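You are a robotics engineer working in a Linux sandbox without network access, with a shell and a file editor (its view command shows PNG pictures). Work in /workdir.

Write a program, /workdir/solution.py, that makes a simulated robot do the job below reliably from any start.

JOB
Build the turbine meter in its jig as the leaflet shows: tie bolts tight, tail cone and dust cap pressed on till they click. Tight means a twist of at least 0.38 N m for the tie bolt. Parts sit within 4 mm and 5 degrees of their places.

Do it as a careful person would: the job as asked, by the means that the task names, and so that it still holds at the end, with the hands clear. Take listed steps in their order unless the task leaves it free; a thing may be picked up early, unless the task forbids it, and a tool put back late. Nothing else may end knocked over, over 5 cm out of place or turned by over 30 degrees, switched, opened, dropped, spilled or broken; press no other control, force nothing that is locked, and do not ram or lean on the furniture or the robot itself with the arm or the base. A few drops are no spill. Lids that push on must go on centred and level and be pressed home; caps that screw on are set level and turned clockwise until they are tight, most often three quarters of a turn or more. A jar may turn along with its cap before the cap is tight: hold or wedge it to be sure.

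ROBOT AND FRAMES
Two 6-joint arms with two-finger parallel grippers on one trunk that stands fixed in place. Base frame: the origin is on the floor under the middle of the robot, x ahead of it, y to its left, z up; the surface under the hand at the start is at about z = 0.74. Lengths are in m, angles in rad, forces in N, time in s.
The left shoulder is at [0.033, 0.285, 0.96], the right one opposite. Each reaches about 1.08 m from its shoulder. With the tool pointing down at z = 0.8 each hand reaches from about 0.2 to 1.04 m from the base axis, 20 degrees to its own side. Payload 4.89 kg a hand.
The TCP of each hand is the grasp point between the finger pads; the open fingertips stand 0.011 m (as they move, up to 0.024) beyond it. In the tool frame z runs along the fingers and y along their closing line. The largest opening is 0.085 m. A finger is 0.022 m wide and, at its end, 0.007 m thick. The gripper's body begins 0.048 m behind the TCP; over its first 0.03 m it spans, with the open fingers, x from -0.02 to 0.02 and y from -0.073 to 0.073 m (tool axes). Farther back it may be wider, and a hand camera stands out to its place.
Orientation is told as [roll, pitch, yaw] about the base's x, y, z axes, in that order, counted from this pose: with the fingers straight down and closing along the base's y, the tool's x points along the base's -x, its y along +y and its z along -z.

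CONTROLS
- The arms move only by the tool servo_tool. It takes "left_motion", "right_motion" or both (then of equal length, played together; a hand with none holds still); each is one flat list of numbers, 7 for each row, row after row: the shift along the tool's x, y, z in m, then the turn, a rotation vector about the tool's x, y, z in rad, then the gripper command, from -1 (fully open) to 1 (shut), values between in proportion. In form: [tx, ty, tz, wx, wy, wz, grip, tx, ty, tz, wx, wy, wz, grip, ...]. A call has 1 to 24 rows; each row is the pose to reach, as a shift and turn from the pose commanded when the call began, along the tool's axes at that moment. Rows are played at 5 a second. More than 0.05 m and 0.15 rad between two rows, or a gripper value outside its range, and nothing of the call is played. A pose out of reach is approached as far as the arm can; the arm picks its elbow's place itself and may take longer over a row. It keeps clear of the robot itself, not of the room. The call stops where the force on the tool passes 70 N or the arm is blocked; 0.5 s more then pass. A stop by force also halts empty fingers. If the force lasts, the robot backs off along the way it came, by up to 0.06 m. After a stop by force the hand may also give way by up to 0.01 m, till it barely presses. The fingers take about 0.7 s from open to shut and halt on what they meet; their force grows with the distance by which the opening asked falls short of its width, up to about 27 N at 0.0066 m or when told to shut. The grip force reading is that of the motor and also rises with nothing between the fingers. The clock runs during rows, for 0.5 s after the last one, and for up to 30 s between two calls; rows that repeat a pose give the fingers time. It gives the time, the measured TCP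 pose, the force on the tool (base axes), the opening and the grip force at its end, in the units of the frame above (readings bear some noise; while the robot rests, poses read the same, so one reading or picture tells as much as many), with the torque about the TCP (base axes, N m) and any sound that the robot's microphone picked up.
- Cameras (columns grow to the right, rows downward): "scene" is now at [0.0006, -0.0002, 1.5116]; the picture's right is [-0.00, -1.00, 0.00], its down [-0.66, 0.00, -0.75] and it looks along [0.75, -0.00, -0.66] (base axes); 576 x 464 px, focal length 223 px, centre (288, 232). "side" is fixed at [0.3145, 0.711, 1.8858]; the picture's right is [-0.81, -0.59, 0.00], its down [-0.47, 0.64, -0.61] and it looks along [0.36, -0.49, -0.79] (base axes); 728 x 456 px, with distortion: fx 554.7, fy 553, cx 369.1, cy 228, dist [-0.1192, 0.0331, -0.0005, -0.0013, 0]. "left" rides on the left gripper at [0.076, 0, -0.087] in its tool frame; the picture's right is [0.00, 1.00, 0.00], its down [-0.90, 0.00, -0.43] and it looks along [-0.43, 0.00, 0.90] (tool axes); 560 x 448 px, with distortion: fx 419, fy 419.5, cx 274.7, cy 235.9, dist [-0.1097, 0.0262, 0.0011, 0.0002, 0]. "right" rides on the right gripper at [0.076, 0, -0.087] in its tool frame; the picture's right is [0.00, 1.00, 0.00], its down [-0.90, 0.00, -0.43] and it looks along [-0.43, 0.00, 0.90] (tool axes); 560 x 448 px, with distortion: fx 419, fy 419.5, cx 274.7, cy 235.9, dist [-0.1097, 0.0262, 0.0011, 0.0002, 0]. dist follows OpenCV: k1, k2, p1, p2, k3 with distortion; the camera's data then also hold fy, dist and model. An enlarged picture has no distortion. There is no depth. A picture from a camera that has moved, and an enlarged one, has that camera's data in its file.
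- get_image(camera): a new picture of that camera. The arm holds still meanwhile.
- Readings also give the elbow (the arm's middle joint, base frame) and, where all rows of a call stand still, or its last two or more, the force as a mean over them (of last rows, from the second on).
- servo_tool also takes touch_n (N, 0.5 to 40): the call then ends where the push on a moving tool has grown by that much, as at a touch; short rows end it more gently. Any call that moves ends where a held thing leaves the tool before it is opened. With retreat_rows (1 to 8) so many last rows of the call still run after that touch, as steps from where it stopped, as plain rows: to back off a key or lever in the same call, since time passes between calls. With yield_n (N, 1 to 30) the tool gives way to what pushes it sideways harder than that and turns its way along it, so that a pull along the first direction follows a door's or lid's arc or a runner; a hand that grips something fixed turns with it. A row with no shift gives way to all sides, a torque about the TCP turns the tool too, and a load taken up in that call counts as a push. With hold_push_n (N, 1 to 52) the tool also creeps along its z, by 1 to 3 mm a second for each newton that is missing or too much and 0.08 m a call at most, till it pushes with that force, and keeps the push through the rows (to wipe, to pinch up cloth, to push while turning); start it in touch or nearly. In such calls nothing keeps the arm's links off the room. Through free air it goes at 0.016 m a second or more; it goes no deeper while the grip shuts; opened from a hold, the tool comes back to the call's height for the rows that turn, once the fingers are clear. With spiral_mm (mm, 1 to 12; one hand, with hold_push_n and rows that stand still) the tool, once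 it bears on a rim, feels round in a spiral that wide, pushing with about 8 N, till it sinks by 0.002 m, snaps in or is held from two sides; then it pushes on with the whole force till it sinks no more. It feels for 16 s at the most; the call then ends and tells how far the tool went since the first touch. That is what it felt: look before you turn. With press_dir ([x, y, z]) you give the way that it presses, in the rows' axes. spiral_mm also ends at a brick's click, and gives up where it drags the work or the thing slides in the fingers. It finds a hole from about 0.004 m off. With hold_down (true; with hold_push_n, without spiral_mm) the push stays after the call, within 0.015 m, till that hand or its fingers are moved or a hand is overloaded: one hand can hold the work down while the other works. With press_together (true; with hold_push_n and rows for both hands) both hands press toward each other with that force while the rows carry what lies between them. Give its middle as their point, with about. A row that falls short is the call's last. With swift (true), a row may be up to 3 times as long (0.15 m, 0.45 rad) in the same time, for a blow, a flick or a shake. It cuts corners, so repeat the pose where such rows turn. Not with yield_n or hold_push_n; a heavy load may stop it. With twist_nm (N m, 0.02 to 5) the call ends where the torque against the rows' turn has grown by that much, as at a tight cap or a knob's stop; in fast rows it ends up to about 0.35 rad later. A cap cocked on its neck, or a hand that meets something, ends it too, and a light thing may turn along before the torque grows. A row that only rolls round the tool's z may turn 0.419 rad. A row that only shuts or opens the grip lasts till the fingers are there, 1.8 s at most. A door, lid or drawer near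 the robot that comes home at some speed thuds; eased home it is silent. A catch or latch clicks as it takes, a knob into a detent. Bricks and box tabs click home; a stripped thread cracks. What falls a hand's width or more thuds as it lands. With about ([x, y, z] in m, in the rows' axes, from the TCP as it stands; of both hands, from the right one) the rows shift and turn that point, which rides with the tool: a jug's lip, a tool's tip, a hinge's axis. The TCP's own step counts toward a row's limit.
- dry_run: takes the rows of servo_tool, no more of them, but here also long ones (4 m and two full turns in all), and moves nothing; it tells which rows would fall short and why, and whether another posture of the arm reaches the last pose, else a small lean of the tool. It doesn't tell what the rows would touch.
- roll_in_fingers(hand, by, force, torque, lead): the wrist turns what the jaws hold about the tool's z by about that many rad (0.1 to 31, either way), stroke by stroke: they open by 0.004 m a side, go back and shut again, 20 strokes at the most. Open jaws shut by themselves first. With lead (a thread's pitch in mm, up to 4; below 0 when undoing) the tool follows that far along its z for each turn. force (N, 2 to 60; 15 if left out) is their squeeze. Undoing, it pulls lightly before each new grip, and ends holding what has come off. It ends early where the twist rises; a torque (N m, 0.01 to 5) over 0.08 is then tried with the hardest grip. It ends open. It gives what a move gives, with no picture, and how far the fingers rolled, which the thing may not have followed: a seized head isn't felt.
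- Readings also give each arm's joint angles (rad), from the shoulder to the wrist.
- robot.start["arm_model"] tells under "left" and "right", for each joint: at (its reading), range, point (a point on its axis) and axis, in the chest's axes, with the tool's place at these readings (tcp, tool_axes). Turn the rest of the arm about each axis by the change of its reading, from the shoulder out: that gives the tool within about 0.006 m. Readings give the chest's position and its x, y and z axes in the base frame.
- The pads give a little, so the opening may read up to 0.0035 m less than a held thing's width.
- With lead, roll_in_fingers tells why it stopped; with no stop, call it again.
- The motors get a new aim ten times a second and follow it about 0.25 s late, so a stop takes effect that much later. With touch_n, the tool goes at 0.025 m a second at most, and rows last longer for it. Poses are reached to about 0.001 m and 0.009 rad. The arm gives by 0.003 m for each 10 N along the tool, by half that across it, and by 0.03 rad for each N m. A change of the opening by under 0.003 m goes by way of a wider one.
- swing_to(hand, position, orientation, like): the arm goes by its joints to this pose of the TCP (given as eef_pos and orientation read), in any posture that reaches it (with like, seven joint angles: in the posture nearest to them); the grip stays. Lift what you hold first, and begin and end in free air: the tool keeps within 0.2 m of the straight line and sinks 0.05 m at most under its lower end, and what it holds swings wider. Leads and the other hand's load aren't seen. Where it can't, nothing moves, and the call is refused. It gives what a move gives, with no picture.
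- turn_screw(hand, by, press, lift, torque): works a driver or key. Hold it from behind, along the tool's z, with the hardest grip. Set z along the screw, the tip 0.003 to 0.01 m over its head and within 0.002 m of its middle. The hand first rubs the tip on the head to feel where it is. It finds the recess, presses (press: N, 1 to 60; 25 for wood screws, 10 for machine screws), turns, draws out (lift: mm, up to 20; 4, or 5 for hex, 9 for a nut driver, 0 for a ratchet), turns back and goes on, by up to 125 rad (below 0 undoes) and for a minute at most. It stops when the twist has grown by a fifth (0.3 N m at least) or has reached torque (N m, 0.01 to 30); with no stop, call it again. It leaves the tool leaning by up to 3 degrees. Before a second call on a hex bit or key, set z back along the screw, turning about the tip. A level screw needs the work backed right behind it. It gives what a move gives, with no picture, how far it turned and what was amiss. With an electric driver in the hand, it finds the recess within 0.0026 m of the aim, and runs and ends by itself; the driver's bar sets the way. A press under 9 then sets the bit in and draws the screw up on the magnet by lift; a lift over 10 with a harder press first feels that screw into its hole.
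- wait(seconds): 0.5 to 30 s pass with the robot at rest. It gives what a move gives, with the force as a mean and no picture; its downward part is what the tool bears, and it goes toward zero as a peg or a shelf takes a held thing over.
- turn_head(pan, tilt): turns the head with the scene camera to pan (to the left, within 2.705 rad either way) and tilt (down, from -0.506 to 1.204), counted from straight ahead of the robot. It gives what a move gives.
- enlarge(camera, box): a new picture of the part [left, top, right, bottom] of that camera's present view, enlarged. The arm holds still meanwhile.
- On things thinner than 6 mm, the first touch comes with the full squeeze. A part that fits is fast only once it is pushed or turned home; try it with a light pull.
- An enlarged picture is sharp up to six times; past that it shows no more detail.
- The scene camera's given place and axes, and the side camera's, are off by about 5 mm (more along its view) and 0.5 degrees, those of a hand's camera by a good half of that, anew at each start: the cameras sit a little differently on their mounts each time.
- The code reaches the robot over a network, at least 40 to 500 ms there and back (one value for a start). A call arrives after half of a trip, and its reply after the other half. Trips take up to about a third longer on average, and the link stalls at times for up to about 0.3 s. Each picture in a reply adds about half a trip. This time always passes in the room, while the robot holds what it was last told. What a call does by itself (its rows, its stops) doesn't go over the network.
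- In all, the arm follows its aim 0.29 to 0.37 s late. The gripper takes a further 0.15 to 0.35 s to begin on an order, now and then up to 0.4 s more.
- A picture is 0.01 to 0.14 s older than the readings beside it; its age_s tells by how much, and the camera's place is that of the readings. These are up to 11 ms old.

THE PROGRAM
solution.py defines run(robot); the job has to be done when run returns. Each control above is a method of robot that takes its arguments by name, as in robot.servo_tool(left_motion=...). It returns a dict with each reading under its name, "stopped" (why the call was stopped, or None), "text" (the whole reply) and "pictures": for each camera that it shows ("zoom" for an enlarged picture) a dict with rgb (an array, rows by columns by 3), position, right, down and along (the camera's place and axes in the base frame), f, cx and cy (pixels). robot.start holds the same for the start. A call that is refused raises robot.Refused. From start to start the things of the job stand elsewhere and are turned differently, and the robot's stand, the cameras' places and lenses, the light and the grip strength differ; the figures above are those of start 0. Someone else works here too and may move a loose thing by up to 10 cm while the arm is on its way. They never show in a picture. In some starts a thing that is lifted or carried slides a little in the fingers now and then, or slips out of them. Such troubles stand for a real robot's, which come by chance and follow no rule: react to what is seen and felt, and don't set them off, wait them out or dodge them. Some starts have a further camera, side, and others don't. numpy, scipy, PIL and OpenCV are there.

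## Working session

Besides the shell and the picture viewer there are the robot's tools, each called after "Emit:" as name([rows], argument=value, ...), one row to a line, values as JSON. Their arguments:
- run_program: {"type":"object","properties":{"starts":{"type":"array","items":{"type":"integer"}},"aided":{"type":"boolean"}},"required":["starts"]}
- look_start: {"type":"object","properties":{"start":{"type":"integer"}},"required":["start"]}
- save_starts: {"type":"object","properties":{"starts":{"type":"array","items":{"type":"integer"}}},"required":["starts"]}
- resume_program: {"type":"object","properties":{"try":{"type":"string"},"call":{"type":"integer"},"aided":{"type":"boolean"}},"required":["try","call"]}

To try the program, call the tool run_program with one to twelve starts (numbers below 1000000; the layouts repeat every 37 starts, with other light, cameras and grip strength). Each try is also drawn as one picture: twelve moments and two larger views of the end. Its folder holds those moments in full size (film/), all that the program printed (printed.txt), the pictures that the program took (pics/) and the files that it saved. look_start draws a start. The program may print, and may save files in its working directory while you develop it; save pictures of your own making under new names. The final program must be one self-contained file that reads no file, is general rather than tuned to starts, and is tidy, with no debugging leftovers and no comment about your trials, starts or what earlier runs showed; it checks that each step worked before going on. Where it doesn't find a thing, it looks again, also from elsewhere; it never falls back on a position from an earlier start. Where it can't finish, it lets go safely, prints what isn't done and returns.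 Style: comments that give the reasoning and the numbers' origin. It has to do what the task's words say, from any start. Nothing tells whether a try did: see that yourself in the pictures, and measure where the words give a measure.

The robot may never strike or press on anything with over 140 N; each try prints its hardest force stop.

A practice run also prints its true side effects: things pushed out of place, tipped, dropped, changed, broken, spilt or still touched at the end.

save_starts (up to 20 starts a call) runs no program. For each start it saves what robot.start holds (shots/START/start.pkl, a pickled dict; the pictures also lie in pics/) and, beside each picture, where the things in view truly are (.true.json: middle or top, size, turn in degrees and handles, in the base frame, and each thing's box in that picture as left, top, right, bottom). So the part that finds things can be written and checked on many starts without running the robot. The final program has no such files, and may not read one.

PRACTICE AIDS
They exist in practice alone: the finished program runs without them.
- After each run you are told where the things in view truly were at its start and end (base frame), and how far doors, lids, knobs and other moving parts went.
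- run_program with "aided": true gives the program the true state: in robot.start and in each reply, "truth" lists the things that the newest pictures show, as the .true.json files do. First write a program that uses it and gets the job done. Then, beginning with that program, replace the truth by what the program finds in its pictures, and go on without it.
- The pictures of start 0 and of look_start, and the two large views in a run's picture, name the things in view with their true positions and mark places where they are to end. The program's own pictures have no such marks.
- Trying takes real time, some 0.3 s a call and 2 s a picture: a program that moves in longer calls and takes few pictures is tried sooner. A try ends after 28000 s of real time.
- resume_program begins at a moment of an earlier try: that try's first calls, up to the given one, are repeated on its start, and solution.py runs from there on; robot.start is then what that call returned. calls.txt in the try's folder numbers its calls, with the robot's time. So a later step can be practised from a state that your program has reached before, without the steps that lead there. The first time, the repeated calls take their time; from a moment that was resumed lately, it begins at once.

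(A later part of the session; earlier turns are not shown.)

Emit:
run_program(starts=[36,65,69,72,68,51,52,58,60,74,54,77])

```text
start 36: the program ran to its end; ended at 2432 s after 1049 calls; force stops 0; side effects: none; picture: runs/025_start36/film.png
truly, at the start (base frame, m): green gasket middle [0.705, 0.155, 0.759], turned -90.0 degrees; green gasket middle [0.705, 0.073, 0.759], turned -90.0 degrees; green gasket middle [0.787, 0.155, 0.759], turned -90.0 degrees; green gasket middle [0.787, 0.073, 0.759], turned -90.0 degrees; inlet spool middle [0.869, 0.056, 0.768], turned 91.0 degrees; flow straightener middle [0.824, 0.38, 0.755], turned -19.0 degrees; shaft carrier middle [0.772, 0.224, 0.78], turned 100.0 degrees; ball bearing middle [0.965, 0.208, 0.744], turned 80.0 degrees; ball bearing middle [0.647, -0.03, 0.744], turned -2.0 degrees; rotor middle [0.844, -0.412, 0.752], turned 89.0 degrees; clear housing middle [0.658, -0.135, 0.778], turned -149.0 degrees; pick-up collar middle [0.7, -0.403, 0.755], turned 42.0 degrees; outlet flange middle [0.881, 0.163, 0.766], turned -102.0 degrees; tail cone middle [0.914, -0.242, 0.757], turned 109.0 degrees; tie bolt middle [0.835, -0.28, 0.817], turned -90.0 degrees; tie bolt middle [0.835, -0.325, 0.817], turned -90.0 degrees
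truly, at the end (base frame, m): green gasket middle [0.785, -0.045, 0.816], turned -105.0 degrees; green gasket middle [0.785, -0.046, 0.764], turned -106.0 degrees; green gasket middle [0.786, -0.045, 0.87], turned -105.0 degrees; green gasket middle [0.785, -0.045, 0.798], turned -90.0 degrees; inlet spool middle [0.785, -0.045, 0.786], turned 75.0 degrees; flow straightener middle [0.785, -0.045, 0.791], turned -49.0 degrees; shaft carrier middle [0.785, -0.045, 0.832], turned -180.0 degrees; ball bearing middle [0.785, -0.045, 0.852], turned 51.0 degrees; ball bearing middle [0.785, -0.045, 0.83], turned 16.0 degrees; rotor middle [0.785, -0.045, 0.841], turned 151.0 degrees; clear housing middle [0.785, -0.045, 0.848], turned -150.0 degrees; pick-up collar middle [0.775, -0.044, 0.835], turned -91.0 degrees; outlet flange middle [0.796, -0.045, 0.89], turned -91.0 degrees; tie bolt middle [0.828, -0.046, 0.823], turned -62.0 degrees; tie bolt middle [0.764, -0.008, 0.823], turned -80.0 degrees; tie bolt middle [0.763, -0.082, 0.823], turned -71.0 degrees
done 2431

start 65: the program ran to its end; ended at 1840 s after 898 calls; force stops 0; side effects: none; picture: runs/025_start65/film.png
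truly, at the start (base frame, m): green gasket middle [0.705, 0.105, 0.759], turned -90.0 degrees; green gasket middle [0.705, 0.023, 0.759], turned -90.0 degrees; green gasket middle [0.787, 0.105, 0.759], turned -90.0 degrees; green gasket middle [0.787, 0.023, 0.759], turned -90.0 degrees; inlet spool middle [0.872, 0.067, 0.768], turned -178.0 degrees; flow straightener middle [0.643, -0.103, 0.759], turned -66.0 degrees; shaft carrier middle [0.679, 0.2, 0.78], turned -65.0 degrees; ball bearing middle [0.949, -0.315, 0.752], turned -151.0 degrees; ball bearing middle [0.908, -0.141, 0.752], turned -5.0 degrees; rotor middle [0.735, -0.518, 0.747], turned -95.0 degrees; clear housing middle [0.661, -0.221, 0.778], turned 9.0 degrees; pick-up collar middle [0.658, -0.439, 0.752], turned -79.0 degrees; outlet flange middle [0.954, 0.24, 0.766], turned -107.0 degrees; tail cone middle [0.87, -0.309, 0.757], turned -25.0 degrees; tie bolt middle [0.835, -0.33, 0.817], turned -90.0 degrees; tie bolt middle [0.835, -0.375, 0.817], turned -90.0 degrees
truly, at the end (base frame, m): green gasket middle [0.786, -0.094, 0.816], turned -106.0 degrees; green gasket middle [0.785, -0.095, 0.764], turned -105.0 degrees; green gasket middle [0.786, -0.094, 0.87], turned -106.0 degrees; green gasket middle [0.786, -0.094, 0.798], turned -93.0 degrees; inlet spool middle [0.786, -0.095, 0.786], turned 165.0 degrees; flow straightener middle [0.786, -0.094, 0.791], turned -55.0 degrees; shaft carrier middle [0.786, -0.094, 0.832], turned -81.0 degrees; ball bearing middle [0.786, -0.094, 0.852], turned -120.0 degrees; ball bearing middle [0.786, -0.094, 0.83], turned -6.0 degrees; rotor middle [0.786, -0.094, 0.841], turned -66.0 degrees; clear housing middle [0.786, -0.094,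 0.848], turned 23.0 degrees; pick-up collar middle [0.776, -0.093, 0.835], turned -90.0 degrees; outlet flange middle [0.796, -0.094, 0.89], turned -91.0 degrees; tail cone middle [0.786, -0.094, 0.865], turned 5.0 degrees; tie bolt middle [0.828, -0.096, 0.823], turned -71.0 degrees; tie bolt middle [0.764, -0.057, 0.823], turned -84.0 degrees
done 1839

start 69: the program ran to its end; ended at 2524 s after 1285 calls; force stops 0; side effects: none; picture: runs/025_start69/film.png
truly, at the start (base frame, m): green gasket middle [0.805, 0.105, 0.759], turned -90.0 degrees; green gasket middle [0.805, 0.023, 0.759], turned -90.0 degrees; green gasket middle [0.887, 0.105, 0.759], turned -90.0 degrees; green gasket middle [0.887, 0.023, 0.759], turned -90.0 degrees; inlet spool middle [0.816, 0.302, 0.76], turned -29.0 degrees; flow straightener middle [0.952, 0.105, 0.763], turned -94.0 degrees; shaft carrier middle [0.732, 0.199, 0.776], turned -120.0 degrees; ball bearing middle [0.869, 0.187, 0.752], turned -66.0 degrees; ball bearing middle [0.721, -0.107, 0.744], turned -29.0 degrees; rotor middle [1.043, -0.133, 0.755], turned 143.0 degrees; clear housing middle [0.819, -0.394, 0.778], turned 162.0 degrees; pick-up collar middle [0.793, -0.115, 0.755], turned -95.0 degrees; outlet flange middle [0.991, 0.223, 0.766], turned 102.0 degrees; tail cone middle [0.759, -0.251, 0.757], turned 35.0 degrees; tie bolt middle [0.935, -0.33, 0.817], turned -90.0 degrees; tie bolt middle [0.935, -0.375, 0.817], turned -90.0 degrees
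truly, at the end (base frame, m): green gasket middle [0.884, -0.095, 0.816], turned -106.0 degrees; green gasket middle [0.885, -0.095, 0.764], turned -90.0 degrees; green gasket middle [0.884, -0.094, 0.87], turned -105.0 degrees; green gasket middle [0.884, -0.095, 0.798], turned -105.0 degrees; inlet spool middle [0.885, -0.095, 0.786], turned -60.0 degrees; flow straightener middle [0.884, -0.095, 0.791], turned -108.0 degrees; shaft carrier middle [0.885, -0.095, 0.832], turned -138.0 degrees; ball bearing middle [0.884, -0.095, 0.852], turned -80.0 degrees; ball bearing middle [0.885, -0.095, 0.83], turned -30.0 degrees; rotor middle [0.884, -0.095, 0.841], turned 141.0 degrees; clear housing middle [0.884, -0.095, 0.848], turned -170.0 degrees; pick-up collar middle [0.874, -0.095, 0.835], turned -91.0 degrees; outlet flange middle [0.879, -0.086, 0.89], turned 31.0 degrees; tail cone middle [0.885, -0.095, 0.865], turned 50.0 degrees; tie bolt middle [0.928, -0.095, 0.823], turned -80.0 degrees; tie bolt middle [0.863, -0.058, 0.823], turned -4.0 degrees
done 2524

start 72: the program ran to its end; ended at 586 s after 237 calls; force stops 0; side effects: none; picture: runs/025_start72/film.png
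truly, at the start (base frame, m): green gasket middle [0.705, 0.155, 0.759], turned -90.0 degrees; green gasket middle [0.705, 0.073, 0.759], turned -90.0 degrees; green gasket middle [0.787, 0.155, 0.759], turned -90.0 degrees; green gasket middle [0.787, 0.073, 0.759], turned -90.0 degrees; inlet spool middle [0.729, 0.38, 0.76], turned 72.0 degrees; flow straightener middle [1.032, 0.209, 0.755], turned 93.0 degrees; shaft carrier middle [0.667, -0.002, 0.78], turned 103.0 degrees; ball bearing middle [0.782, -0.196, 0.752], turned 52.0 degrees; ball bearing middle [0.755, -0.333, 0.752], turned 27.0 degrees; rotor middle [0.687, -0.083, 0.755], turned 111.0 degrees; clear housing middle [0.769, -0.27, 0.778], turned 169.0 degrees; pick-up collar middle [0.799, -0.481, 0.747], turned -106.0 degrees; outlet flange middle [0.895, 0.304, 0.766], turned 157.0 degrees; tail cone middle [0.892, 0.148, 0.757], turned -177.0 degrees; tie bolt middle [0.835, -0.28, 0.817], turned -90.0 degrees; tie bolt middle [0.835, -0.325, 0.817], turned -90.0 degrees
truly, at the end (base frame, m): green gasket middle [0.705, 0.155, 0.759], turned -90.0 degrees; green gasket middle [0.785, -0.045, 0.764], turned -105.0 degrees; green gasket middle [0.787, 0.155, 0.759], turned -90.0 degrees; green gasket middle [0.787, 0.073, 0.759], turned -90.0 degrees; inlet spool middle [0.785, -0.045, 0.786], turned 42.0 degrees; flow straightener middle [1.096, 0.225, 0.755], turned 94.0 degrees; shaft carrier middle [0.667, -0.002, 0.78], turned 103.0 degrees; ball bearing middle [0.782, -0.196, 0.752], turned 52.0 degrees; ball bearing middle [0.755, -0.333, 0.752], turned 26.0 degrees; rotor middle [0.687, -0.083, 0.755], turned 111.0 degrees; clear housing middle [0.769, -0.27, 0.778], turned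 169.0 degrees; pick-up collar middle [0.799, -0.481, 0.747], turned -106.0 degrees; outlet flange middle [0.895, 0.304, 0.766], turned 157.0 degrees; tail cone middle [0.892, 0.148, 0.757], turned -177.0 degrees; tie bolt middle [0.835, -0.28, 0.817], turned -90.0 degrees; tie bolt middle [0.835, -0.325, 0.817], turned -90.0 degrees
FAILED fit the flow straightener the flow straightener can't be found
done 586

start 68: the program ran to its end; ended at 2174 s after 1072 calls; force stops 0; side effects: none; picture: runs/025_start68/film.png
truly, at the start (base frame, m): green gasket middle [0.755, 0.055, 0.759], turned -90.0 degrees; green gasket middle [0.755, -0.027, 0.759], turned -90.0 degrees; green gasket middle [0.837, 0.055, 0.759], turned -90.0 degrees; green gasket middle [0.837, -0.027, 0.759], turned -90.0 degrees; inlet spool middle [0.771, 0.129, 0.768], turned 125.0 degrees; flow straightener middle [0.709, -0.142, 0.763], turned -24.0 degrees; shaft carrier middle [0.731, 0.235, 0.776], turned -14.0 degrees; ball bearing middle [0.84, -0.369, 0.752], turned 40.0 degrees; ball bearing middle [0.678, 0.073, 0.744], turned -71.0 degrees; rotor middle [0.689, -0.371, 0.747], turned -34.0 degrees; clear housing middle [0.941, -0.216, 0.778], turned -25.0 degrees; pick-up collar middle [0.719, -0.456, 0.755], turned -85.0 degrees; outlet flange middle [0.938, 0.084, 0.766], turned -126.0 degrees; tail cone middle [0.741, -0.193, 0.757], turned -90.0 degrees; tie bolt middle [0.885, -0.38, 0.817], turned -90.0 degrees; tie bolt middle [0.885, -0.425, 0.817], turned -90.0 degrees
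truly, at the end (base frame, m): green gasket middle [0.836, -0.146, 0.816], turned -105.0 degrees; green gasket middle [0.835, -0.145, 0.764], turned -105.0 degrees; green gasket middle [0.836, -0.146, 0.87], turned -106.0 degrees; green gasket middle [0.836, -0.145, 0.798], turned -105.0 degrees; inlet spool middle [0.836, -0.145, 0.786], turned 110.0 degrees; flow straightener middle [0.836, -0.145, 0.791], turned -24.0 degrees; shaft carrier middle [0.836, -0.145, 0.832], turned -76.0 degrees; ball bearing middle [0.836, -0.145, 0.852], turned 53.0 degrees; ball bearing middle [0.836, -0.145, 0.83], turned -79.0 degrees; rotor middle [0.836, -0.145, 0.841], turned -19.0 degrees; clear housing middle [0.836, -0.146, 0.848], turned -25.0 degrees; pick-up collar middle [0.826, -0.146, 0.835], turned -91.0 degrees; outlet flange middle [0.846, -0.146, 0.89], turned -91.0 degrees; tail cone middle [0.836, -0.145, 0.865], turned -93.0 degrees; tie bolt middle [0.878, -0.146, 0.823], turned -68.0 degrees; tie bolt middle [0.814, -0.107, 0.823], turned -89.0 degrees
done 2173

start 51: the program ran to its end; ended at 2651 s after 1169 calls; force stops 0; side effects: none; picture: runs/025_start51/film.png
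truly, at the start (base frame, m): green gasket middle [0.755, 0.205, 0.759], turned -90.0 degrees; green gasket middle [0.755, 0.123, 0.759], turned -90.0 degrees; green gasket middle [0.837, 0.205, 0.759], turned -90.0 degrees; green gasket middle [0.837, 0.123, 0.759], turned -90.0 degrees; inlet spool middle [0.698, 0.28, 0.767], turned 93.0 degrees; flow straightener middle [0.707, 0.054, 0.763], turned 72.0 degrees; shaft carrier middle [0.953, 0.186, 0.78], turned 14.0 degrees; ball bearing middle [1.003, 0.11, 0.752], turned 34.0 degrees; ball bearing middle [0.805, 0.26, 0.752], turned -138.0 degrees; rotor middle [0.802, -0.127, 0.755], turned -73.0 degrees; clear housing middle [0.784, -0.413, 0.77], turned 120.0 degrees; pick-up collar middle [0.813, -0.281, 0.755], turned -77.0 degrees; outlet flange middle [0.976, 0.329, 0.766], turned 113.0 degrees; tail cone middle [0.929, -0.209, 0.757], turned 107.0 degrees; tie bolt middle [0.885, -0.23, 0.817], turned -90.0 degrees; tie bolt middle [0.885, -0.275, 0.817], turned -90.0 degrees
truly, at the end (base frame, m): green gasket middle [0.836, 0.005, 0.816], turned -105.0 degrees; green gasket middle [0.836, 0.005, 0.764], turned -105.0 degrees; green gasket middle [0.836, 0.005, 0.87], turned -105.0 degrees; green gasket middle [0.836, 0.005, 0.798], turned -103.0 degrees; inlet spool middle [0.835, 0.005, 0.786], turned 79.0 degrees; flow straightener middle [0.835, 0.004, 0.791], turned 73.0 degrees; shaft carrier middle [0.836, 0.005, 0.832], turned -1.0 degrees; ball bearing middle [0.836, 0.005, 0.852], turned 32.0 degrees; ball bearing middle [0.836, 0.005, 0.83], turned -151.0 degrees; rotor middle [0.836, 0.005, 0.841], turned -58.0 degrees; clear housing middle [0.836, 0.004, 0.848], turned 150.0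 degrees; pick-up collar middle [0.825, 0.004, 0.835], turned -90.0 degrees; outlet flange middle [0.83, -0.004, 0.89], turned 149.0 degrees; tail cone middle [0.836, 0.005, 0.865], turned -147.0 degrees; tie bolt middle [0.878, 0.004, 0.823], turned -79.0 degrees; tie bolt middle [0.814, 0.042, 0.823], turned -20.0 degrees
done 2651

start 52: the program ran to its end; ended at 4301 s after 2275 calls; force stops 0; side effects: tm key is still touched; picture: runs/025_start52/film.png
truly, at the start (base frame, m): green gasket middle [0.805, 0.105, 0.759], turned -90.0 degrees; green gasket middle [0.805, 0.023, 0.759], turned -90.0 degrees; green gasket middle [0.887, 0.105, 0.759], turned -90.0 degrees; green gasket middle [0.887, 0.023, 0.759], turned -90.0 degrees; inlet spool middle [0.777, 0.202, 0.768], turned 136.0 degrees; flow straightener middle [0.797, -0.081, 0.763], turned 157.0 degrees; shaft carrier middle [0.879, 0.174, 0.78], turned 171.0 degrees; ball bearing middle [1.007, -0.232, 0.752], turned 7.0 degrees; ball bearing middle [0.746, 0.002, 0.744], turned -43.0 degrees; rotor middle [1.03, -0.057, 0.755], turned 125.0 degrees; clear housing middle [0.791, -0.321, 0.778], turned 96.0 degrees; pick-up collar middle [0.946, -0.514, 0.747], turned 125.0 degrees; outlet flange middle [0.83, 0.316, 0.761], turned -85.0 degrees; tail cone middle [0.745, 0.099, 0.749], turned -161.0 degrees; tie bolt middle [0.935, -0.33, 0.817], turned -90.0 degrees; tie bolt middle [0.935, -0.375, 0.817], turned -90.0 degrees
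truly, at the end (base frame, m): green gasket middle [0.884, -0.096, 0.816], turned -104.0 degrees; green gasket middle [0.885, -0.095, 0.764], turned -86.0 degrees; green gasket middle [0.884, -0.097, 0.87], turned -107.0 degrees; green gasket middle [0.884, -0.095, 0.798], turned -107.0 degrees; inlet spool middle [0.884, -0.096, 0.786], turned 121.0 degrees; flow straightener middle [0.884, -0.095, 0.791], turned 160.0 degrees; shaft carrier middle [0.884, -0.096, 0.832], turned -174.0 degrees; ball bearing middle [0.884, -0.096, 0.852], turned 6.0 degrees; ball bearing middle [0.884, -0.096, 0.83], turned -130.0 degrees; rotor middle [0.884, -0.096, 0.841], turned 111.0 degrees; clear housing middle [0.884, -0.096, 0.848], turned 109.0 degrees; pick-up collar middle [0.873, -0.096, 0.835], turned -90.0 degrees; outlet flange middle [0.895, -0.096, 0.89], turned -90.0 degrees; tail cone middle [0.884, -0.096, 0.865], turned 168.0 degrees; tie bolt middle [0.928, -0.095, 0.823], turned -76.0 degrees; tie bolt middle [0.863, -0.058, 0.823], turned -174.0 degrees
Timeout time 4300

start 58: the program ran to its end; ended at 3024 s after 1381 calls; force stops 0; side effects: none; picture: runs/025_start58/film.png
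truly, at the start (base frame, m): green gasket middle [0.755, 0.205, 0.759], turned -90.0 degrees; green gasket middle [0.755, 0.123, 0.759], turned -90.0 degrees; green gasket middle [0.837, 0.205, 0.759], turned -90.0 degrees; green gasket middle [0.837, 0.123, 0.759], turned -90.0 degrees; inlet spool middle [0.723, 0.28, 0.768], turned -136.0 degrees; flow straightener middle [0.818, 0.283, 0.763], turned 160.0 degrees; shaft carrier middle [0.772, 0.454, 0.772], turned -114.0 degrees; ball bearing middle [0.931, 0.165, 0.752], turned 38.0 degrees; ball bearing middle [0.876, 0.265, 0.752], turned 59.0 degrees; rotor middle [0.865, -0.112, 0.755], turned -23.0 degrees; clear housing middle [0.957, -0.121, 0.778], turned -139.0 degrees; pick-up collar middle [0.754, -0.369, 0.753], turned 17.0 degrees; outlet flange middle [0.965, 0.318, 0.766], turned -172.0 degrees; tail cone middle [0.782, -0.003, 0.757], turned 89.0 degrees; tie bolt middle [0.885, -0.23, 0.817], turned -90.0 degrees; tie bolt middle [0.885, -0.275, 0.817], turned -90.0 degrees
truly, at the end (base frame, m): green gasket middle [0.836, 0.006, 0.816], turned -105.0 degrees; green gasket middle [0.836, 0.005, 0.764], turned -97.0 degrees; green gasket middle [0.836, 0.006, 0.87], turned -106.0 degrees; green gasket middle [0.836, 0.005, 0.798], turned -106.0 degrees; inlet spool middle [0.835, 0.006, 0.786], turned -160.0 degrees; flow straightener middle [0.835, 0.006, 0.791], turned 144.0 degrees; shaft carrier middle [0.836, 0.006, 0.832], turned -71.0 degrees; ball bearing middle [0.836, 0.006, 0.852], turned -6.0 degrees; ball bearing middle [0.836, 0.006, 0.83], turned 30.0 degrees; rotor middle [0.836, 0.006, 0.841], turned -8.0 degrees; clear housing middle [0.836, 0.006, 0.848], turned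 -125.0 degrees; pick-up collar middle [0.826, 0.007, 0.835], turned -89.0 degrees; outlet flange middle [0.83, -0.004, 0.89], turned 150.0 degrees; tail cone middle [0.836, 0.006, 0.865], turned 74.0 degrees; tie bolt middle [0.878, 0.005, 0.823], turned -58.0 degrees; tie bolt middle [0.814, 0.043, 0.823], turned -19.0 degrees
done 3024

start 60: the program ran to its end; ended at 2571 s after 1067 calls; force stops 0; side effects: none; picture: runs/025_start60/film.png
truly, at the start (base frame, m): green gasket middle [0.705, 0.155, 0.759], turned -90.0 degrees; green gasket middle [0.705, 0.073, 0.759], turned -90.0 degrees; green gasket middle [0.787, 0.155, 0.759], turned -90.0 degrees; green gasket middle [0.787, 0.073, 0.759], turned -90.0 degrees; inlet spool middle [0.638, 0.294, 0.765], turned 147.0 degrees; flow straightener middle [0.718, 0.305, 0.763], turned 167.0 degrees; shaft carrier middle [0.66, -0.013, 0.78], turned 50.0 degrees; ball bearing middle [0.96, 0.049, 0.748], turned 88.0 degrees; ball bearing middle [0.866, -0.125, 0.752], turned -114.0 degrees; rotor middle [0.746, -0.467, 0.747], turned -156.0 degrees; clear housing middle [0.685, -0.109, 0.778], turned -12.0 degrees; pick-up collar middle [0.681, -0.341, 0.755], turned 75.0 degrees; outlet flange middle [0.909, 0.312, 0.767], turned -134.0 degrees; tail cone middle [0.918, -0.1, 0.757], turned -107.0 degrees; tie bolt middle [0.835, -0.28, 0.817], turned -90.0 degrees; tie bolt middle [0.835, -0.325, 0.817], turned -90.0 degrees
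truly, at the end (base frame, m): green gasket middle [0.785, -0.044, 0.816], turned -105.0 degrees; green gasket middle [0.785, -0.045, 0.764], turned -106.0 degrees; green gasket middle [0.785, -0.045, 0.87], turned -106.0 degrees; green gasket middle [0.785, -0.044, 0.798], turned -91.0 degrees; inlet spool middle [0.785, -0.045, 0.786], turned 116.0 degrees; flow straightener middle [0.785, -0.045, 0.791], turned 137.0 degrees; shaft carrier middle [0.784, -0.045, 0.832], turned 122.0 degrees; ball bearing middle [0.784, -0.045, 0.852], turned -81.0 degrees; ball bearing middle [0.785, -0.045, 0.83], turned -107.0 degrees; rotor middle [0.784, -0.045, 0.841], turned -130.0 degrees; clear housing middle [0.784, -0.045, 0.848], turned -13.0 degrees; pick-up collar middle [0.774, -0.045, 0.835], turned -92.0 degrees; outlet flange middle [0.779, -0.054, 0.89], turned 149.0 degrees; tail cone middle [0.784, -0.045, 0.865], turned -93.0 degrees; tie bolt middle [0.828, -0.046, 0.823], turned -63.0 degrees; tie bolt middle [0.764, -0.007, 0.823], turned -82.0 degrees
done 2570

start 74: the program ran to its end; ended at 2059 s after 1019 calls; force stops 0; side effects: none; picture: runs/025_start74/film.png
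truly, at the start (base frame, m): green gasket middle [0.705, 0.155, 0.759], turned -90.0 degrees; green gasket middle [0.705, 0.073, 0.759], turned -90.0 degrees; green gasket middle [0.787, 0.155, 0.759], turned -90.0 degrees; green gasket middle [0.787, 0.073, 0.759], turned -90.0 degrees; inlet spool middle [0.7, 0.297, 0.768], turned 18.0 degrees; flow straightener middle [0.909, 0.137, 0.763], turned 146.0 degrees; shaft carrier middle [0.743, 0.388, 0.772], turned -89.0 degrees; ball bearing middle [0.649, 0.23, 0.748], turned -86.0 degrees; ball bearing middle [0.798, -0.136, 0.752], turned 86.0 degrees; rotor middle [0.946, -0.182, 0.755], turned -176.0 degrees; clear housing middle [0.725, -0.229, 0.778], turned -117.0 degrees; pick-up collar middle [0.687, -0.4, 0.755], turned -162.0 degrees; outlet flange middle [0.947, 0.293, 0.766], turned 29.0 degrees; tail cone middle [0.753, -0.45, 0.749], turned -80.0 degrees; tie bolt middle [0.835, -0.28, 0.817], turned -90.0 degrees; tie bolt middle [0.835, -0.325, 0.817], turned -90.0 degrees
truly, at the end (base frame, m): green gasket middle [0.786, -0.045, 0.816], turned -103.0 degrees; green gasket middle [0.785, -0.045, 0.764], turned -105.0 degrees; green gasket middle [0.786, -0.045, 0.87], turned -104.0 degrees; green gasket middle [0.786, -0.045, 0.798], turned -90.0 degrees; inlet spool middle [0.785, -0.045, 0.786], turned -15.0 degrees; flow straightener middle [0.786, -0.045, 0.791], turned 130.0 degrees; shaft carrier middle [0.786, -0.045, 0.832], turned -57.0 degrees; ball bearing middle [0.785, -0.045, 0.852], turned 109.0 degrees; ball bearing middle [0.785, -0.045, 0.83], turned 73.0 degrees; rotor middle [0.785, -0.045, 0.841], turned -161.0 degrees; clear housing middle [0.786, -0.045, 0.848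], turned -102.0 degrees; pick-up collar middle [0.776, -0.045, 0.835], turned -89.0 degrees; outlet flange middle [0.78, -0.035, 0.89], turned 29.0 degrees; tie bolt middle [0.828, -0.046, 0.823], turned -63.0 degrees; tie bolt middle [0.764, -0.007, 0.823], turned -81.0 degrees; tie bolt middle [0.763, -0.082, 0.823], turned -66.0 degrees
done 2059

start 54: the program ran to its end; ended at 2366 s after 1094 calls; force stops 0; side effects: none; picture: runs/025_start54/film.png
truly, at the start (base frame, m): green gasket middle [0.755, 0.055, 0.759], turned -90.0 degrees; green gasket middle [0.755, -0.027, 0.759], turned -90.0 degrees; green gasket middle [0.837, 0.055, 0.759], turned -90.0 degrees; green gasket middle [0.837, -0.027, 0.759], turned -90.0 degrees; inlet spool middle [0.768, 0.228, 0.765], turned 141.0 degrees; flow straightener middle [0.946, -0.145, 0.763], turned -145.0 degrees; shaft carrier middle [0.906, 0.047, 0.78], turned 76.0 degrees; ball bearing middle [0.763, -0.182, 0.752], turned 54.0 degrees; ball bearing middle [0.974, -0.427, 0.752], turned -47.0 degrees; rotor middle [0.695, -0.3, 0.751], turned -21.0 degrees; clear housing middle [0.798, -0.326, 0.778], turned 31.0 degrees; pick-up collar middle [0.801, -0.583, 0.747], turned -50.0 degrees; outlet flange middle [0.917, 0.244, 0.763], turned -11.0 degrees; tail cone middle [0.72, -0.083, 0.757], turned 147.0 degrees; tie bolt middle [0.885, -0.38, 0.817], turned -90.0 degrees; tie bolt middle [0.885, -0.425, 0.817], turned -90.0 degrees
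truly, at the end (base frame, m): green gasket middle [0.834, -0.146, 0.816], turned -106.0 degrees; green gasket middle [0.834, -0.145, 0.764], turned -103.0 degrees; green gasket middle [0.834, -0.147, 0.87], turned -105.0 degrees; green gasket middle [0.834, -0.146, 0.798], turned -103.0 degrees; inlet spool middle [0.834, -0.145, 0.786], turned 110.0 degrees; flow straightener middle [0.834, -0.146, 0.791], turned -145.0 degrees; shaft carrier middle [0.834, -0.146, 0.832], turned 63.0 degrees; ball bearing middle [0.834, -0.146, 0.83], turned 55.0 degrees; rotor middle [0.834, -0.146, 0.841], turned -5.0 degrees; clear housing middle [0.834, -0.146, 0.848], turned 44.0 degrees; pick-up collar middle [0.824, -0.146, 0.835], turned -91.0 degrees; outlet flange middle [0.844, -0.146, 0.89], turned -90.0 degrees; tail cone middle [0.834, -0.146, 0.865], turned 147.0 degrees; tie bolt middle [0.877, -0.146, 0.823], turned -68.0 degrees; tie bolt middle [0.813, -0.108, 0.823], turned -88.0 degrees; tie bolt middle [0.813, -0.182, 0.823], turned -49.0 degrees
done 2366

start 77: the program ran to its end; ended at 1813 s after 897 calls; force stops 0; side effects: none; picture: runs/025_start77/film.png
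truly, at the start (base frame, m): green gasket middle [0.679, -0.318, 0.759], turned -135.0 degrees; green gasket middle [0.621, -0.376, 0.759], turned -135.0 degrees; green gasket middle [0.737, -0.376, 0.759], turned -135.0 degrees; green gasket middle [0.679, -0.434, 0.759], turned -135.0 degrees; inlet spool middle [0.726, -0.221, 0.768], turned 46.0 degrees; flow straightener middle [0.782, -0.479, 0.763], turned 136.0 degrees; shaft carrier middle [0.818, -0.275, 0.78], turned -19.0 degrees; ball bearing middle [0.424, -0.511, 0.752], turned 68.0 degrees; ball bearing middle [0.362, -0.545, 0.744], turned -64.0 degrees; rotor middle [0.548, -0.457, 0.755], turned 81.0 degrees; clear housing middle [0.285, -0.83, 0.77], turned 70.0 degrees; pick-up collar middle [0.274, -0.667, 0.755], turned 118.0 degrees; outlet flange middle [0.881, -0.353, 0.766], turned 130.0 degrees; tail cone middle [0.578, -0.693, 0.757], turned 1.0 degrees; tie bolt middle [0.463, -0.718, 0.817], turned -135.0 degrees; tie bolt middle [0.432, -0.749, 0.817], turned -135.0 degrees
truly, at the end (base frame, m): green gasket middle [0.595, -0.515, 0.816], turned -151.0 degrees; green gasket middle [0.594, -0.516, 0.764], turned -151.0 degrees; green gasket middle [0.594, -0.516, 0.87], turned -150.0 degrees; green gasket middle [0.594, -0.516, 0.798], turned -150.0 degrees; inlet spool middle [0.594, -0.516, 0.786], turned 15.0 degrees; flow straightener middle [0.594, -0.516, 0.791], turned 115.0 degrees; shaft carrier middle [0.594, -0.515, 0.832], turned -47.0 degrees; ball bearing middle [0.594, -0.515, 0.852], turned 75.0 degrees; ball bearing middle [0.594, -0.515, 0.83], turned -46.0 degrees; rotor middle [0.594, -0.515, 0.841], turned 72.0 degrees; clear housing middle [0.594,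 -0.515, 0.848], turned 131.0 degrees; pick-up collar middle [0.587, -0.508, 0.835], turned -132.0 degrees; outlet flange middle [0.584, -0.518, 0.89], turned 105.0 degrees; tail cone middle [0.594, -0.515, 0.865], turned 18.0 degrees; tie bolt middle [0.624, -0.546, 0.823], turned -99.0 degrees; tie bolt middle [0.605, -0.474, 0.823], turned -61.0 degrees
done 1812
```

```bash
cd /workdir && tail -n 70 runs/025_start72/notes.txt | cut -c1-220
```

```text
  132 grip 50.20 [-0.70 0.00 1.40] 41.00
  138 hold inlet spool 0.90 [-0.06 0.00 -0.16] [-0.00 -0.09 -0.00] #21
  144 aim [0.26 0.38 0.36] None
  147 push 6 [-0.19 0.13 0.16] [0.20 0.00 3.30] 
  151 check inlet spool 0.95 [-0.08 0.11 0.10] 0.05 0.00 #22
  151 STEP fit the flow straightener
  151 plan flow straightener left 45.60 [0.02 -0.46] (1027.2 211.5 783.4 l24.0 y-30) (780.6 -42.5 819.4 l24.0 y-30)
  157 locate flow straightener 0.86 (1032.3 208.7 739.3 l0.0 y0) 0.00 #23
  163 down [-0.21 0.88 0.17] None
  164 grip 0.00 [0.40 -1.20 -0.70] 34.00
  168 TROUBLE the fingers didn't get the flow straightener
  177 examine flow straightener -0.13 (1032.3 208.7 739.3 l0.0 y0) (1032.3 208.7 739.3 l0.0 y0) #24
  177 examine2 flow straightener #25
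  194 survey flow straightener 0.15 (595.5 -521.2 739.9 l0.0 y0)
  210 examine flow straightener 0.08 (805.7 -479.5 747.6 l2.8 y0) (806.2 -480.1 748.1 l0.0 y0) #34
  210 examine2 flow straightener #35
  225 examine flow straightener 0.18 (850.3 324.1 775.5 l67.8 y69) (847.7 326.0 748.1 l0.0 y0) #36
  225 examine2 flow straightener #37
  240 examine flow straightener 0.03 (665.1 -392.9 748.9 l3.5 y0) (664.2 -392.2 748.1 l0.0 y0) #38
  240 examine2 flow straightener #39
  252 examine flow straightener 0.14 (784.8 -244.2 764.0 l88.3 y-62) (754.1 -236.1 748.1 l0.0 y0) #40
  252 examine2 flow straightener #41
  268 survey flow straightener 0.12 (784.0 88.1 747.9 l0.0 y0)
  284 examine flow straightener 0.28 (802.7 -480.9 737.0 l3.5 y-0) (806.2 -478.1 748.1 l0.0 y0) #50
  284 examine2 flow straightener #51
  296 examine flow straightener 0.02 (803.7 -490.1 732.4 l4.8 y0) (802.7 -480.9 737.0 l3.5 y-0) #52
  296 examine2 flow straightener #53
  307 examine flow straightener 0.09 (803.6 -480.5 736.5 l1.7 y-0) (802.7 -480.9 737.0 l3.5 y-0) #54
  307 examine2 flow straightener #55
  317 examine flow straightener 0.27 (766.7 -258.2 788.0 l38.9 y-161) (770.1 -274.1 748.1 l0.0 y0) #56
  317 examine2 flow straightener #57
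  329 examine flow straightener 0.31 (758.3 -268.9 797.0 l60.0 y88) (766.7 -258.2 788.0 l38.9 y-161) #58
  329 examine2 flow straightener #59
  341 examine flow straightener 0.26 (754.7 -271.5 801.7 l70.6 y90) (758.3 -268.9 797.0 l60.0 y88) #60
  341 examine2 flow straightener #61
  357 examine flow straightener 0.28 (946.6 305.7 777.3 l87.9 y-91) (937.7 298.0 748.1 l0.0 y0) #62
  357 examine2 flow straightener #63
  368 examine flow straightener 0.26 (892.2 305.6 778.4 l71.5 y146) (946.6 305.7 777.3 l87.9 y-91) #64
  368 examine2 flow straightener #65
  380 examine flow straightener 0.03 (947.0 305.8 776.2 l87.8 y-92) (946.6 305.7 777.3 l87.9 y-91) #66
  380 examine2 flow straightener #67
  397 examine flow straightener 0.19 (819.5 -20.5 760.7 l80.7 y21) (815.9 -24.1 748.1 l0.0 y0) #68
  397 examine2 flow straightener #69
  410 survey flow straightener 0.13 (932.8 258.5 747.9 l0.0 y0)
  422 examine flow straightener 0.29 (948.0 303.3 770.4 l88.7 y74) (939.7 296.0 748.1 l0.0 y0) #78
  422 examine2 flow straightener #79
  433 examine flow straightener 0.25 (892.9 305.5 776.8 l69.4 y137) (948.0 303.3 770.4 l88.7 y74) #80
  433 examine2 flow straightener #81
  444 examine flow straightener 0.05 (905.1 303.1 766.2 l72.8 y13) (948.0 303.3 770.4 l88.7 y74) #82
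  444 examine2 flow straightener #83
  461 examine flow straightener 0.13 (826.4 -45.6 738.4 l0.9 y-0) (815.9 -24.1 748.1 l0.0 y0) #84
  461 examine2 flow straightener #85
  477 examine flow straightener 0.26 (769.0 -282.8 794.7 l43.0 y174) (770.1 -264.1 748.1 l0.0 y0) #86
  477 examine2 flow straightener #87
  488 examine flow straightener 0.18 (768.7 -283.1 795.0 l43.0 y174) (769.0 -282.8 794.7 l43.0 y174) #88
  488 examine2 flow straightener #89
  500 examine flow straightener 0.24 (781.2 -261.5 811.3 l87.8 y118) (769.0 -282.8 794.7 l43.0 y174) #90
  500 examine2 flow straightener #91
  511 examine flow straightener 0.06 (820.5 -63.8 752.7 l7.3 y8) (816.0 -66.1 748.1 l0.0 y0) #92
  511 examine2 flow straightener #93
  525 survey flow straightener 0.13 (595.6 -533.2 739.9 l0.0 y0)
  541 examine flow straightener 0.24 (653.9 -373.9 750.3 l82.0 y-91) (664.2 -392.2 748.1 l0.0 y0) #102
  541 examine2 flow straightener #103
  553 examine flow straightener 0.07 (784.4 -246.0 759.8 l85.2 y123) (754.1 -236.1 748.1 l0.0 y0) #104
  553 examine2 flow straightener #105
  569 examine flow straightener 0.20 (849.7 322.5 775.1 l68.8 y62) (851.7 326.0 748.1 l0.0 y0) #106
  569 examine2 flow straightener #107
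  582 examine flow straightener -0.01 (664.1 305.3 747.6 l11.0 y-0) (663.7 303.8 748.1 l0.0 y0) #108
  582 examine2 flow straightener #109
  582 FAILED the flow straightener can't be found EP", what); step() |                         ~~~~^^ |   File "solution.py", line 2381, in stack_up |     self.fit(part, self.board @ pose((*place, height * MM), about_z(y
```

```bash
cd /workdir && grep -n "STEP" runs/025_start52/notes.txt; wc -l runs/025_start52/notes.txt; tail -n 120 runs/025_start52/notes.txt | cut -c1-200
```

```text
1:    0 STEP find the jig
4:   48 STEP find the parts
17:   64 STEP fit the gasket
26:  109 STEP fit the inlet spool
35:  142 STEP fit the flow straightener
44:  174 STEP fit the gasket
53:  202 STEP fit the shaft carrier
66:  253 STEP fit the bearing
75:  295 STEP fit the rotor
84:  330 STEP fit the bearing
93:  361 STEP fit the tail cone
102:  397 STEP fit the gasket
111:  443 STEP fit the clear housing
120:  482 STEP fit the pick-up collar
131:  529 STEP fit the gasket
143:  568 STEP fit the outlet flange
152:  607 STEP set a tie bolt
164:  656 STEP set a tie bolt
176:  698 STEP set a tie bolt
188:  738 STEP tighten the tie bolts
2190 runs/025_start52/notes.txt
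 4053 tip2 key #551
 4053 tip key 0.69 [0.28 0.01 -0.01] #550
 4053 grip is [-0.21 0.23 0.75] 2.74
 4062 set [1.11 -0.23 0.07]
 4066 run IN False 125.93 [0.35 0.87 -4.78] [0.70 2.10 4.10] 0.00
 4068 free -581.43 0.01 [-0.20 1.50 -1.10] [0.45 0.41 -4.38]
 4073 rectify mark 0.56 [-0.88 0.25 0.00] #553
 4073 head bolt [0.95 0.04 -0.26] (-22.2 -37.8 140.2 l0.0 y0)
 4073 rectify mark 0.98 [0.00 -0.00 0.00] #552
 4073 rectify mark 0.53 [0.13 0.02 0.00] #553
 4073 tip2 key #553
 4073 tip key 0.69 [0.27 -0.10 -0.07] #552
 4073 grip is [-0.21 0.23 0.80] 2.91
 4081 set [0.27 -0.66 -0.61]
 4085 run IN False 126.39 [-0.02 0.60 -4.64] [0.90 1.90 3.70] 0.00
 4088 free -581.89 0.05 [1.50 0.50 -0.20] [0.21 0.71 -4.76]
 4092 rectify mark 0.56 [-1.03 0.23 0.00] #555
 4092 head bolt [0.62 -0.15 -0.47] (-22.3 -38.0 139.7 l0.0 y0)
 4092 rectify mark 0.96 [0.00 -0.00 0.00] #554
 4092 rectify mark 0.70 [0.16 0.02 0.00] #555
 4092 tip2 key #555
 4092 tip key 0.67 [-0.03 -0.00 -0.27] #554
 4092 grip is [-0.21 0.23 1.08] 2.89
 4102 set [0.85 -0.17 -4.43]
 4106 run IN False 126.50 [0.51 0.69 -4.93] [-0.50 1.70 3.30] 0.00
 4108 free -582.00 0.03 [-0.60 0.20 -0.50] [0.94 0.83 -4.45]
 4113 rectify mark 0.55 [-0.92 0.26 0.00] #557
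 4113 head bolt [0.75 0.00 -0.35] (-22.2 -38.0 139.4 l0.0 y0)
 4113 rectify mark 0.96 [0.00 -0.00 0.00] #556
 4113 rectify mark 0.64 [0.11 -0.03 0.00] #557
 4113 tip2 key #557
 4113 tip key 0.69 [0.40 0.03 -0.12] #556
 4113 grip is [-0.21 0.23 1.17] 3.14
 4121 set [-0.31 0.41 0.10]
 4125 run out False 125.92 [-0.39 0.02 0.02] [-0.60 0.20 3.30] 0.00
 4130 rectify mark 0.57 [-0.95 0.25 0.00] #559
 4130 head bolt [0.74 -0.27 -0.42] (-22.2 -38.2 139.0 l0.0 y0)
 4130 rectify mark 0.96 [0.01 -0.01 0.00] #558
 4130 rectify mark 0.60 [0.31 0.05 0.00] #559
 4130 tip2 key #559
 4130 tip key 0.69 [0.45 0.13 0.05] #558
 4130 grip is [-0.21 0.23 1.07] 3.43
 4136 set [-0.51 1.10 0.49]
 4140 run out False 125.92 [-0.02 0.65 -0.33] [-0.60 -0.30 3.90] 0.00
 4145 rectify mark 0.57 [-1.10 0.35 0.00] #561
 4145 head bolt [0.11 -0.56 -0.11] (-22.1 -38.1 138.9 l0.0 y0)
 4145 rectify mark 0.96 [0.00 -0.00 -0.00] #560
 4145 rectify mark 0.63 [0.18 -0.00 0.00] #561
 4145 tip2 key #561
 4145 tip key 0.70 [0.22 0.03 -0.18] #560
 4145 grip is [-0.21 0.23 1.24] 3.57
 4153 set [-0.03 0.67 -0.10]
 4157 run out False 126.10 [-0.26 1.42 -0.54] [0.40 -0.20 3.20] 0.00
 4162 rectify mark 0.56 [-0.98 0.30 0.00] #563
 4162 head bolt [-0.13 0.79 -0.32] (-22.2 -38.0 138.5 l0.0 y0)
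 4162 rectify mark 0.96 [0.00 -0.00 -0.00] #562
 4162 rectify mark 0.59 [0.13 -0.00 0.00] #563
 4162 tip2 key #563
 4162 tip key 0.70 [0.37 -0.07 -0.03] #562
 4162 grip is [-0.21 0.23 1.24] 3.80
 4171 set [0.01 -0.09 -0.19]
 4175 run out False 125.91 [-0.21 0.97 -0.55] [-1.00 1.00 3.40] 0.00
 4180 rectify mark 0.56 [-1.06 0.33 0.00] #565
 4180 head bolt [-0.09 0.04 -0.38] (-22.3 -38.0 138.2 l0.0 y0)
 4180 rectify mark 0.94 [0.00 -0.01 0.00] #564
 4180 rectify mark 0.51 [0.38 0.02 0.00] #565
 4180 tip2 key #565
 4180 tip key 0.68 [0.31 -0.06 0.14] #564
 4180 grip is [-0.21 0.23 1.08] 4.00
 4188 set [-0.01 -0.38 0.03]
 4192 run IN False 126.04 [-0.19 1.03 -4.56] [-0.80 0.10 3.80] 0.00
 4194 free -581.54 0.03 [-1.30 2.80 0.80] [0.23 -0.02 -4.51]
 4199 rectify mark 0.57 [-1.12 0.33 0.00] #567
 4199 head bolt [-0.09 -0.12 -0.39] (-22.4 -38.1 137.8 l0.0 y0)
 4199 rectify mark 0.99 [0.01 -0.01 0.00] #566
 4199 rectify mark 0.65 [0.34 0.06 0.00] #567
 4199 tip2 key #567
 4199 tip key 0.69 [0.35 0.00 -1.85] #566
 4199 grip is [-0.21 0.23 2.90] 4.21
 4208 set [0.10 -0.21 -4.31]
 4215 run IN True 125.76 [-0.03 0.73 -4.70] [-0.80 0.60 3.70] 0.00
 4218 free -581.26 0.01 [0.40 -0.50 0.20] [0.04 0.95 -4.69]
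 4222 rectify mark 0.57 [-1.10 0.34 0.00] #569
 4222 head bolt [0.26 -0.03 -0.42] (-22.1 -38.1 137.4 l0.0 y0)
 4222 rectify mark 0.96 [0.00 -0.00 -0.00] #568
 4222 rectify mark 0.54 [0.01 -0.00 0.00] #569
 4222 tip2 key #569
 4222 tip key 0.68 [0.29 0.04 -0.30] #568
 4222 grip is [-0.21 0.23 3.18] 4.39
 4229 set [0.45 0.81 0.10]
 4237 run out True 126.02 [-0.03 1.30 -0.78] [0.10 0.60 2.80] 0.00
 4241 rectify mark 0.56 [-1.00 0.25 0.00] #571
 4241 head bolt [-0.11 0.18 -0.23] (-22.3 -38.0 137.1 l0.0 y0)
 4241 rectify mark 0.95 [0.00 -0.00 0.00] #570
 4241 rectify mark 0.52 [0.08 -0.01 0.00] #571
 4241 tip2 key #571
 4241 tip key 0.69 [0.34 0.07 0.04] #570
 4241 grip is [-0.21 0.23 3.12] 4.61
 4249 set [-0.16 0.24 0.19]
 4256 run out True 126.19 [0.63 0.44 -0.06] [-0.60 -1.10 3.50] 0.00
 4261 rectify mark 0.57 [-1.07 0.33 0.00] #573
 4261 head bolt [-0.48 -0.10 -0.29] (-22.0 -38.1 136.8 l0.0 y0)
 4261 rectify mark 0.99 [0.00 0.00 0.00] #572
 4261 rectify mark 0.52 [0.09 0.01 0.00] #573
 4261 tip2 key #573
 4261 tip key 0.67 [0.19 -0.06 -0.12] #572
 4261 grip is [-0.21 0.23 3.22] 4.73
 4270 set [-0.87 0.72 0.41]
 4277 run IN True 126.13 [-0.01 0.96 -4.90] [1.00 1.60 2.80] 0.00
 4279 free -581.63 0.02 [0.50 -0.20 -1.00] [-0.18 0.80 -4.10]
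 4284 rectify mark 0.55 [-1.01 0.33 0.00] #575
 4284 head bolt [0.65 0.07 -0.28] (-22.1 -38.0 136.5 l0.0 y0)
 4284 rectify mark 0.98 [-0.00 0.00 -0.00] #574
 4284 rectify mark 0.63 [0.01 -0.01 0.00] #575
 4284 tip2 key #575
 4284 tip key 0.68 [-0.04 -0.17 -0.12] #574
 4284 grip is [-0.21 0.23 3.35] 4.70
 4293 set [0.37 -0.12 -4.42]
 4300 run IN True 126.13 [0.47 0.96 -4.91] [0.20 0.20 2.90] 0.00
 4300 END own(drive, key, todo[0], flange, hold): |                    ~~~~~~~~~~~~~~~^^^^^^^^^^^^^^^^^^^^^^^^^^^^^^^^^^^ |   File "solution.py", line 2288, in screw_down |     drive.free() |     ~~~~
```

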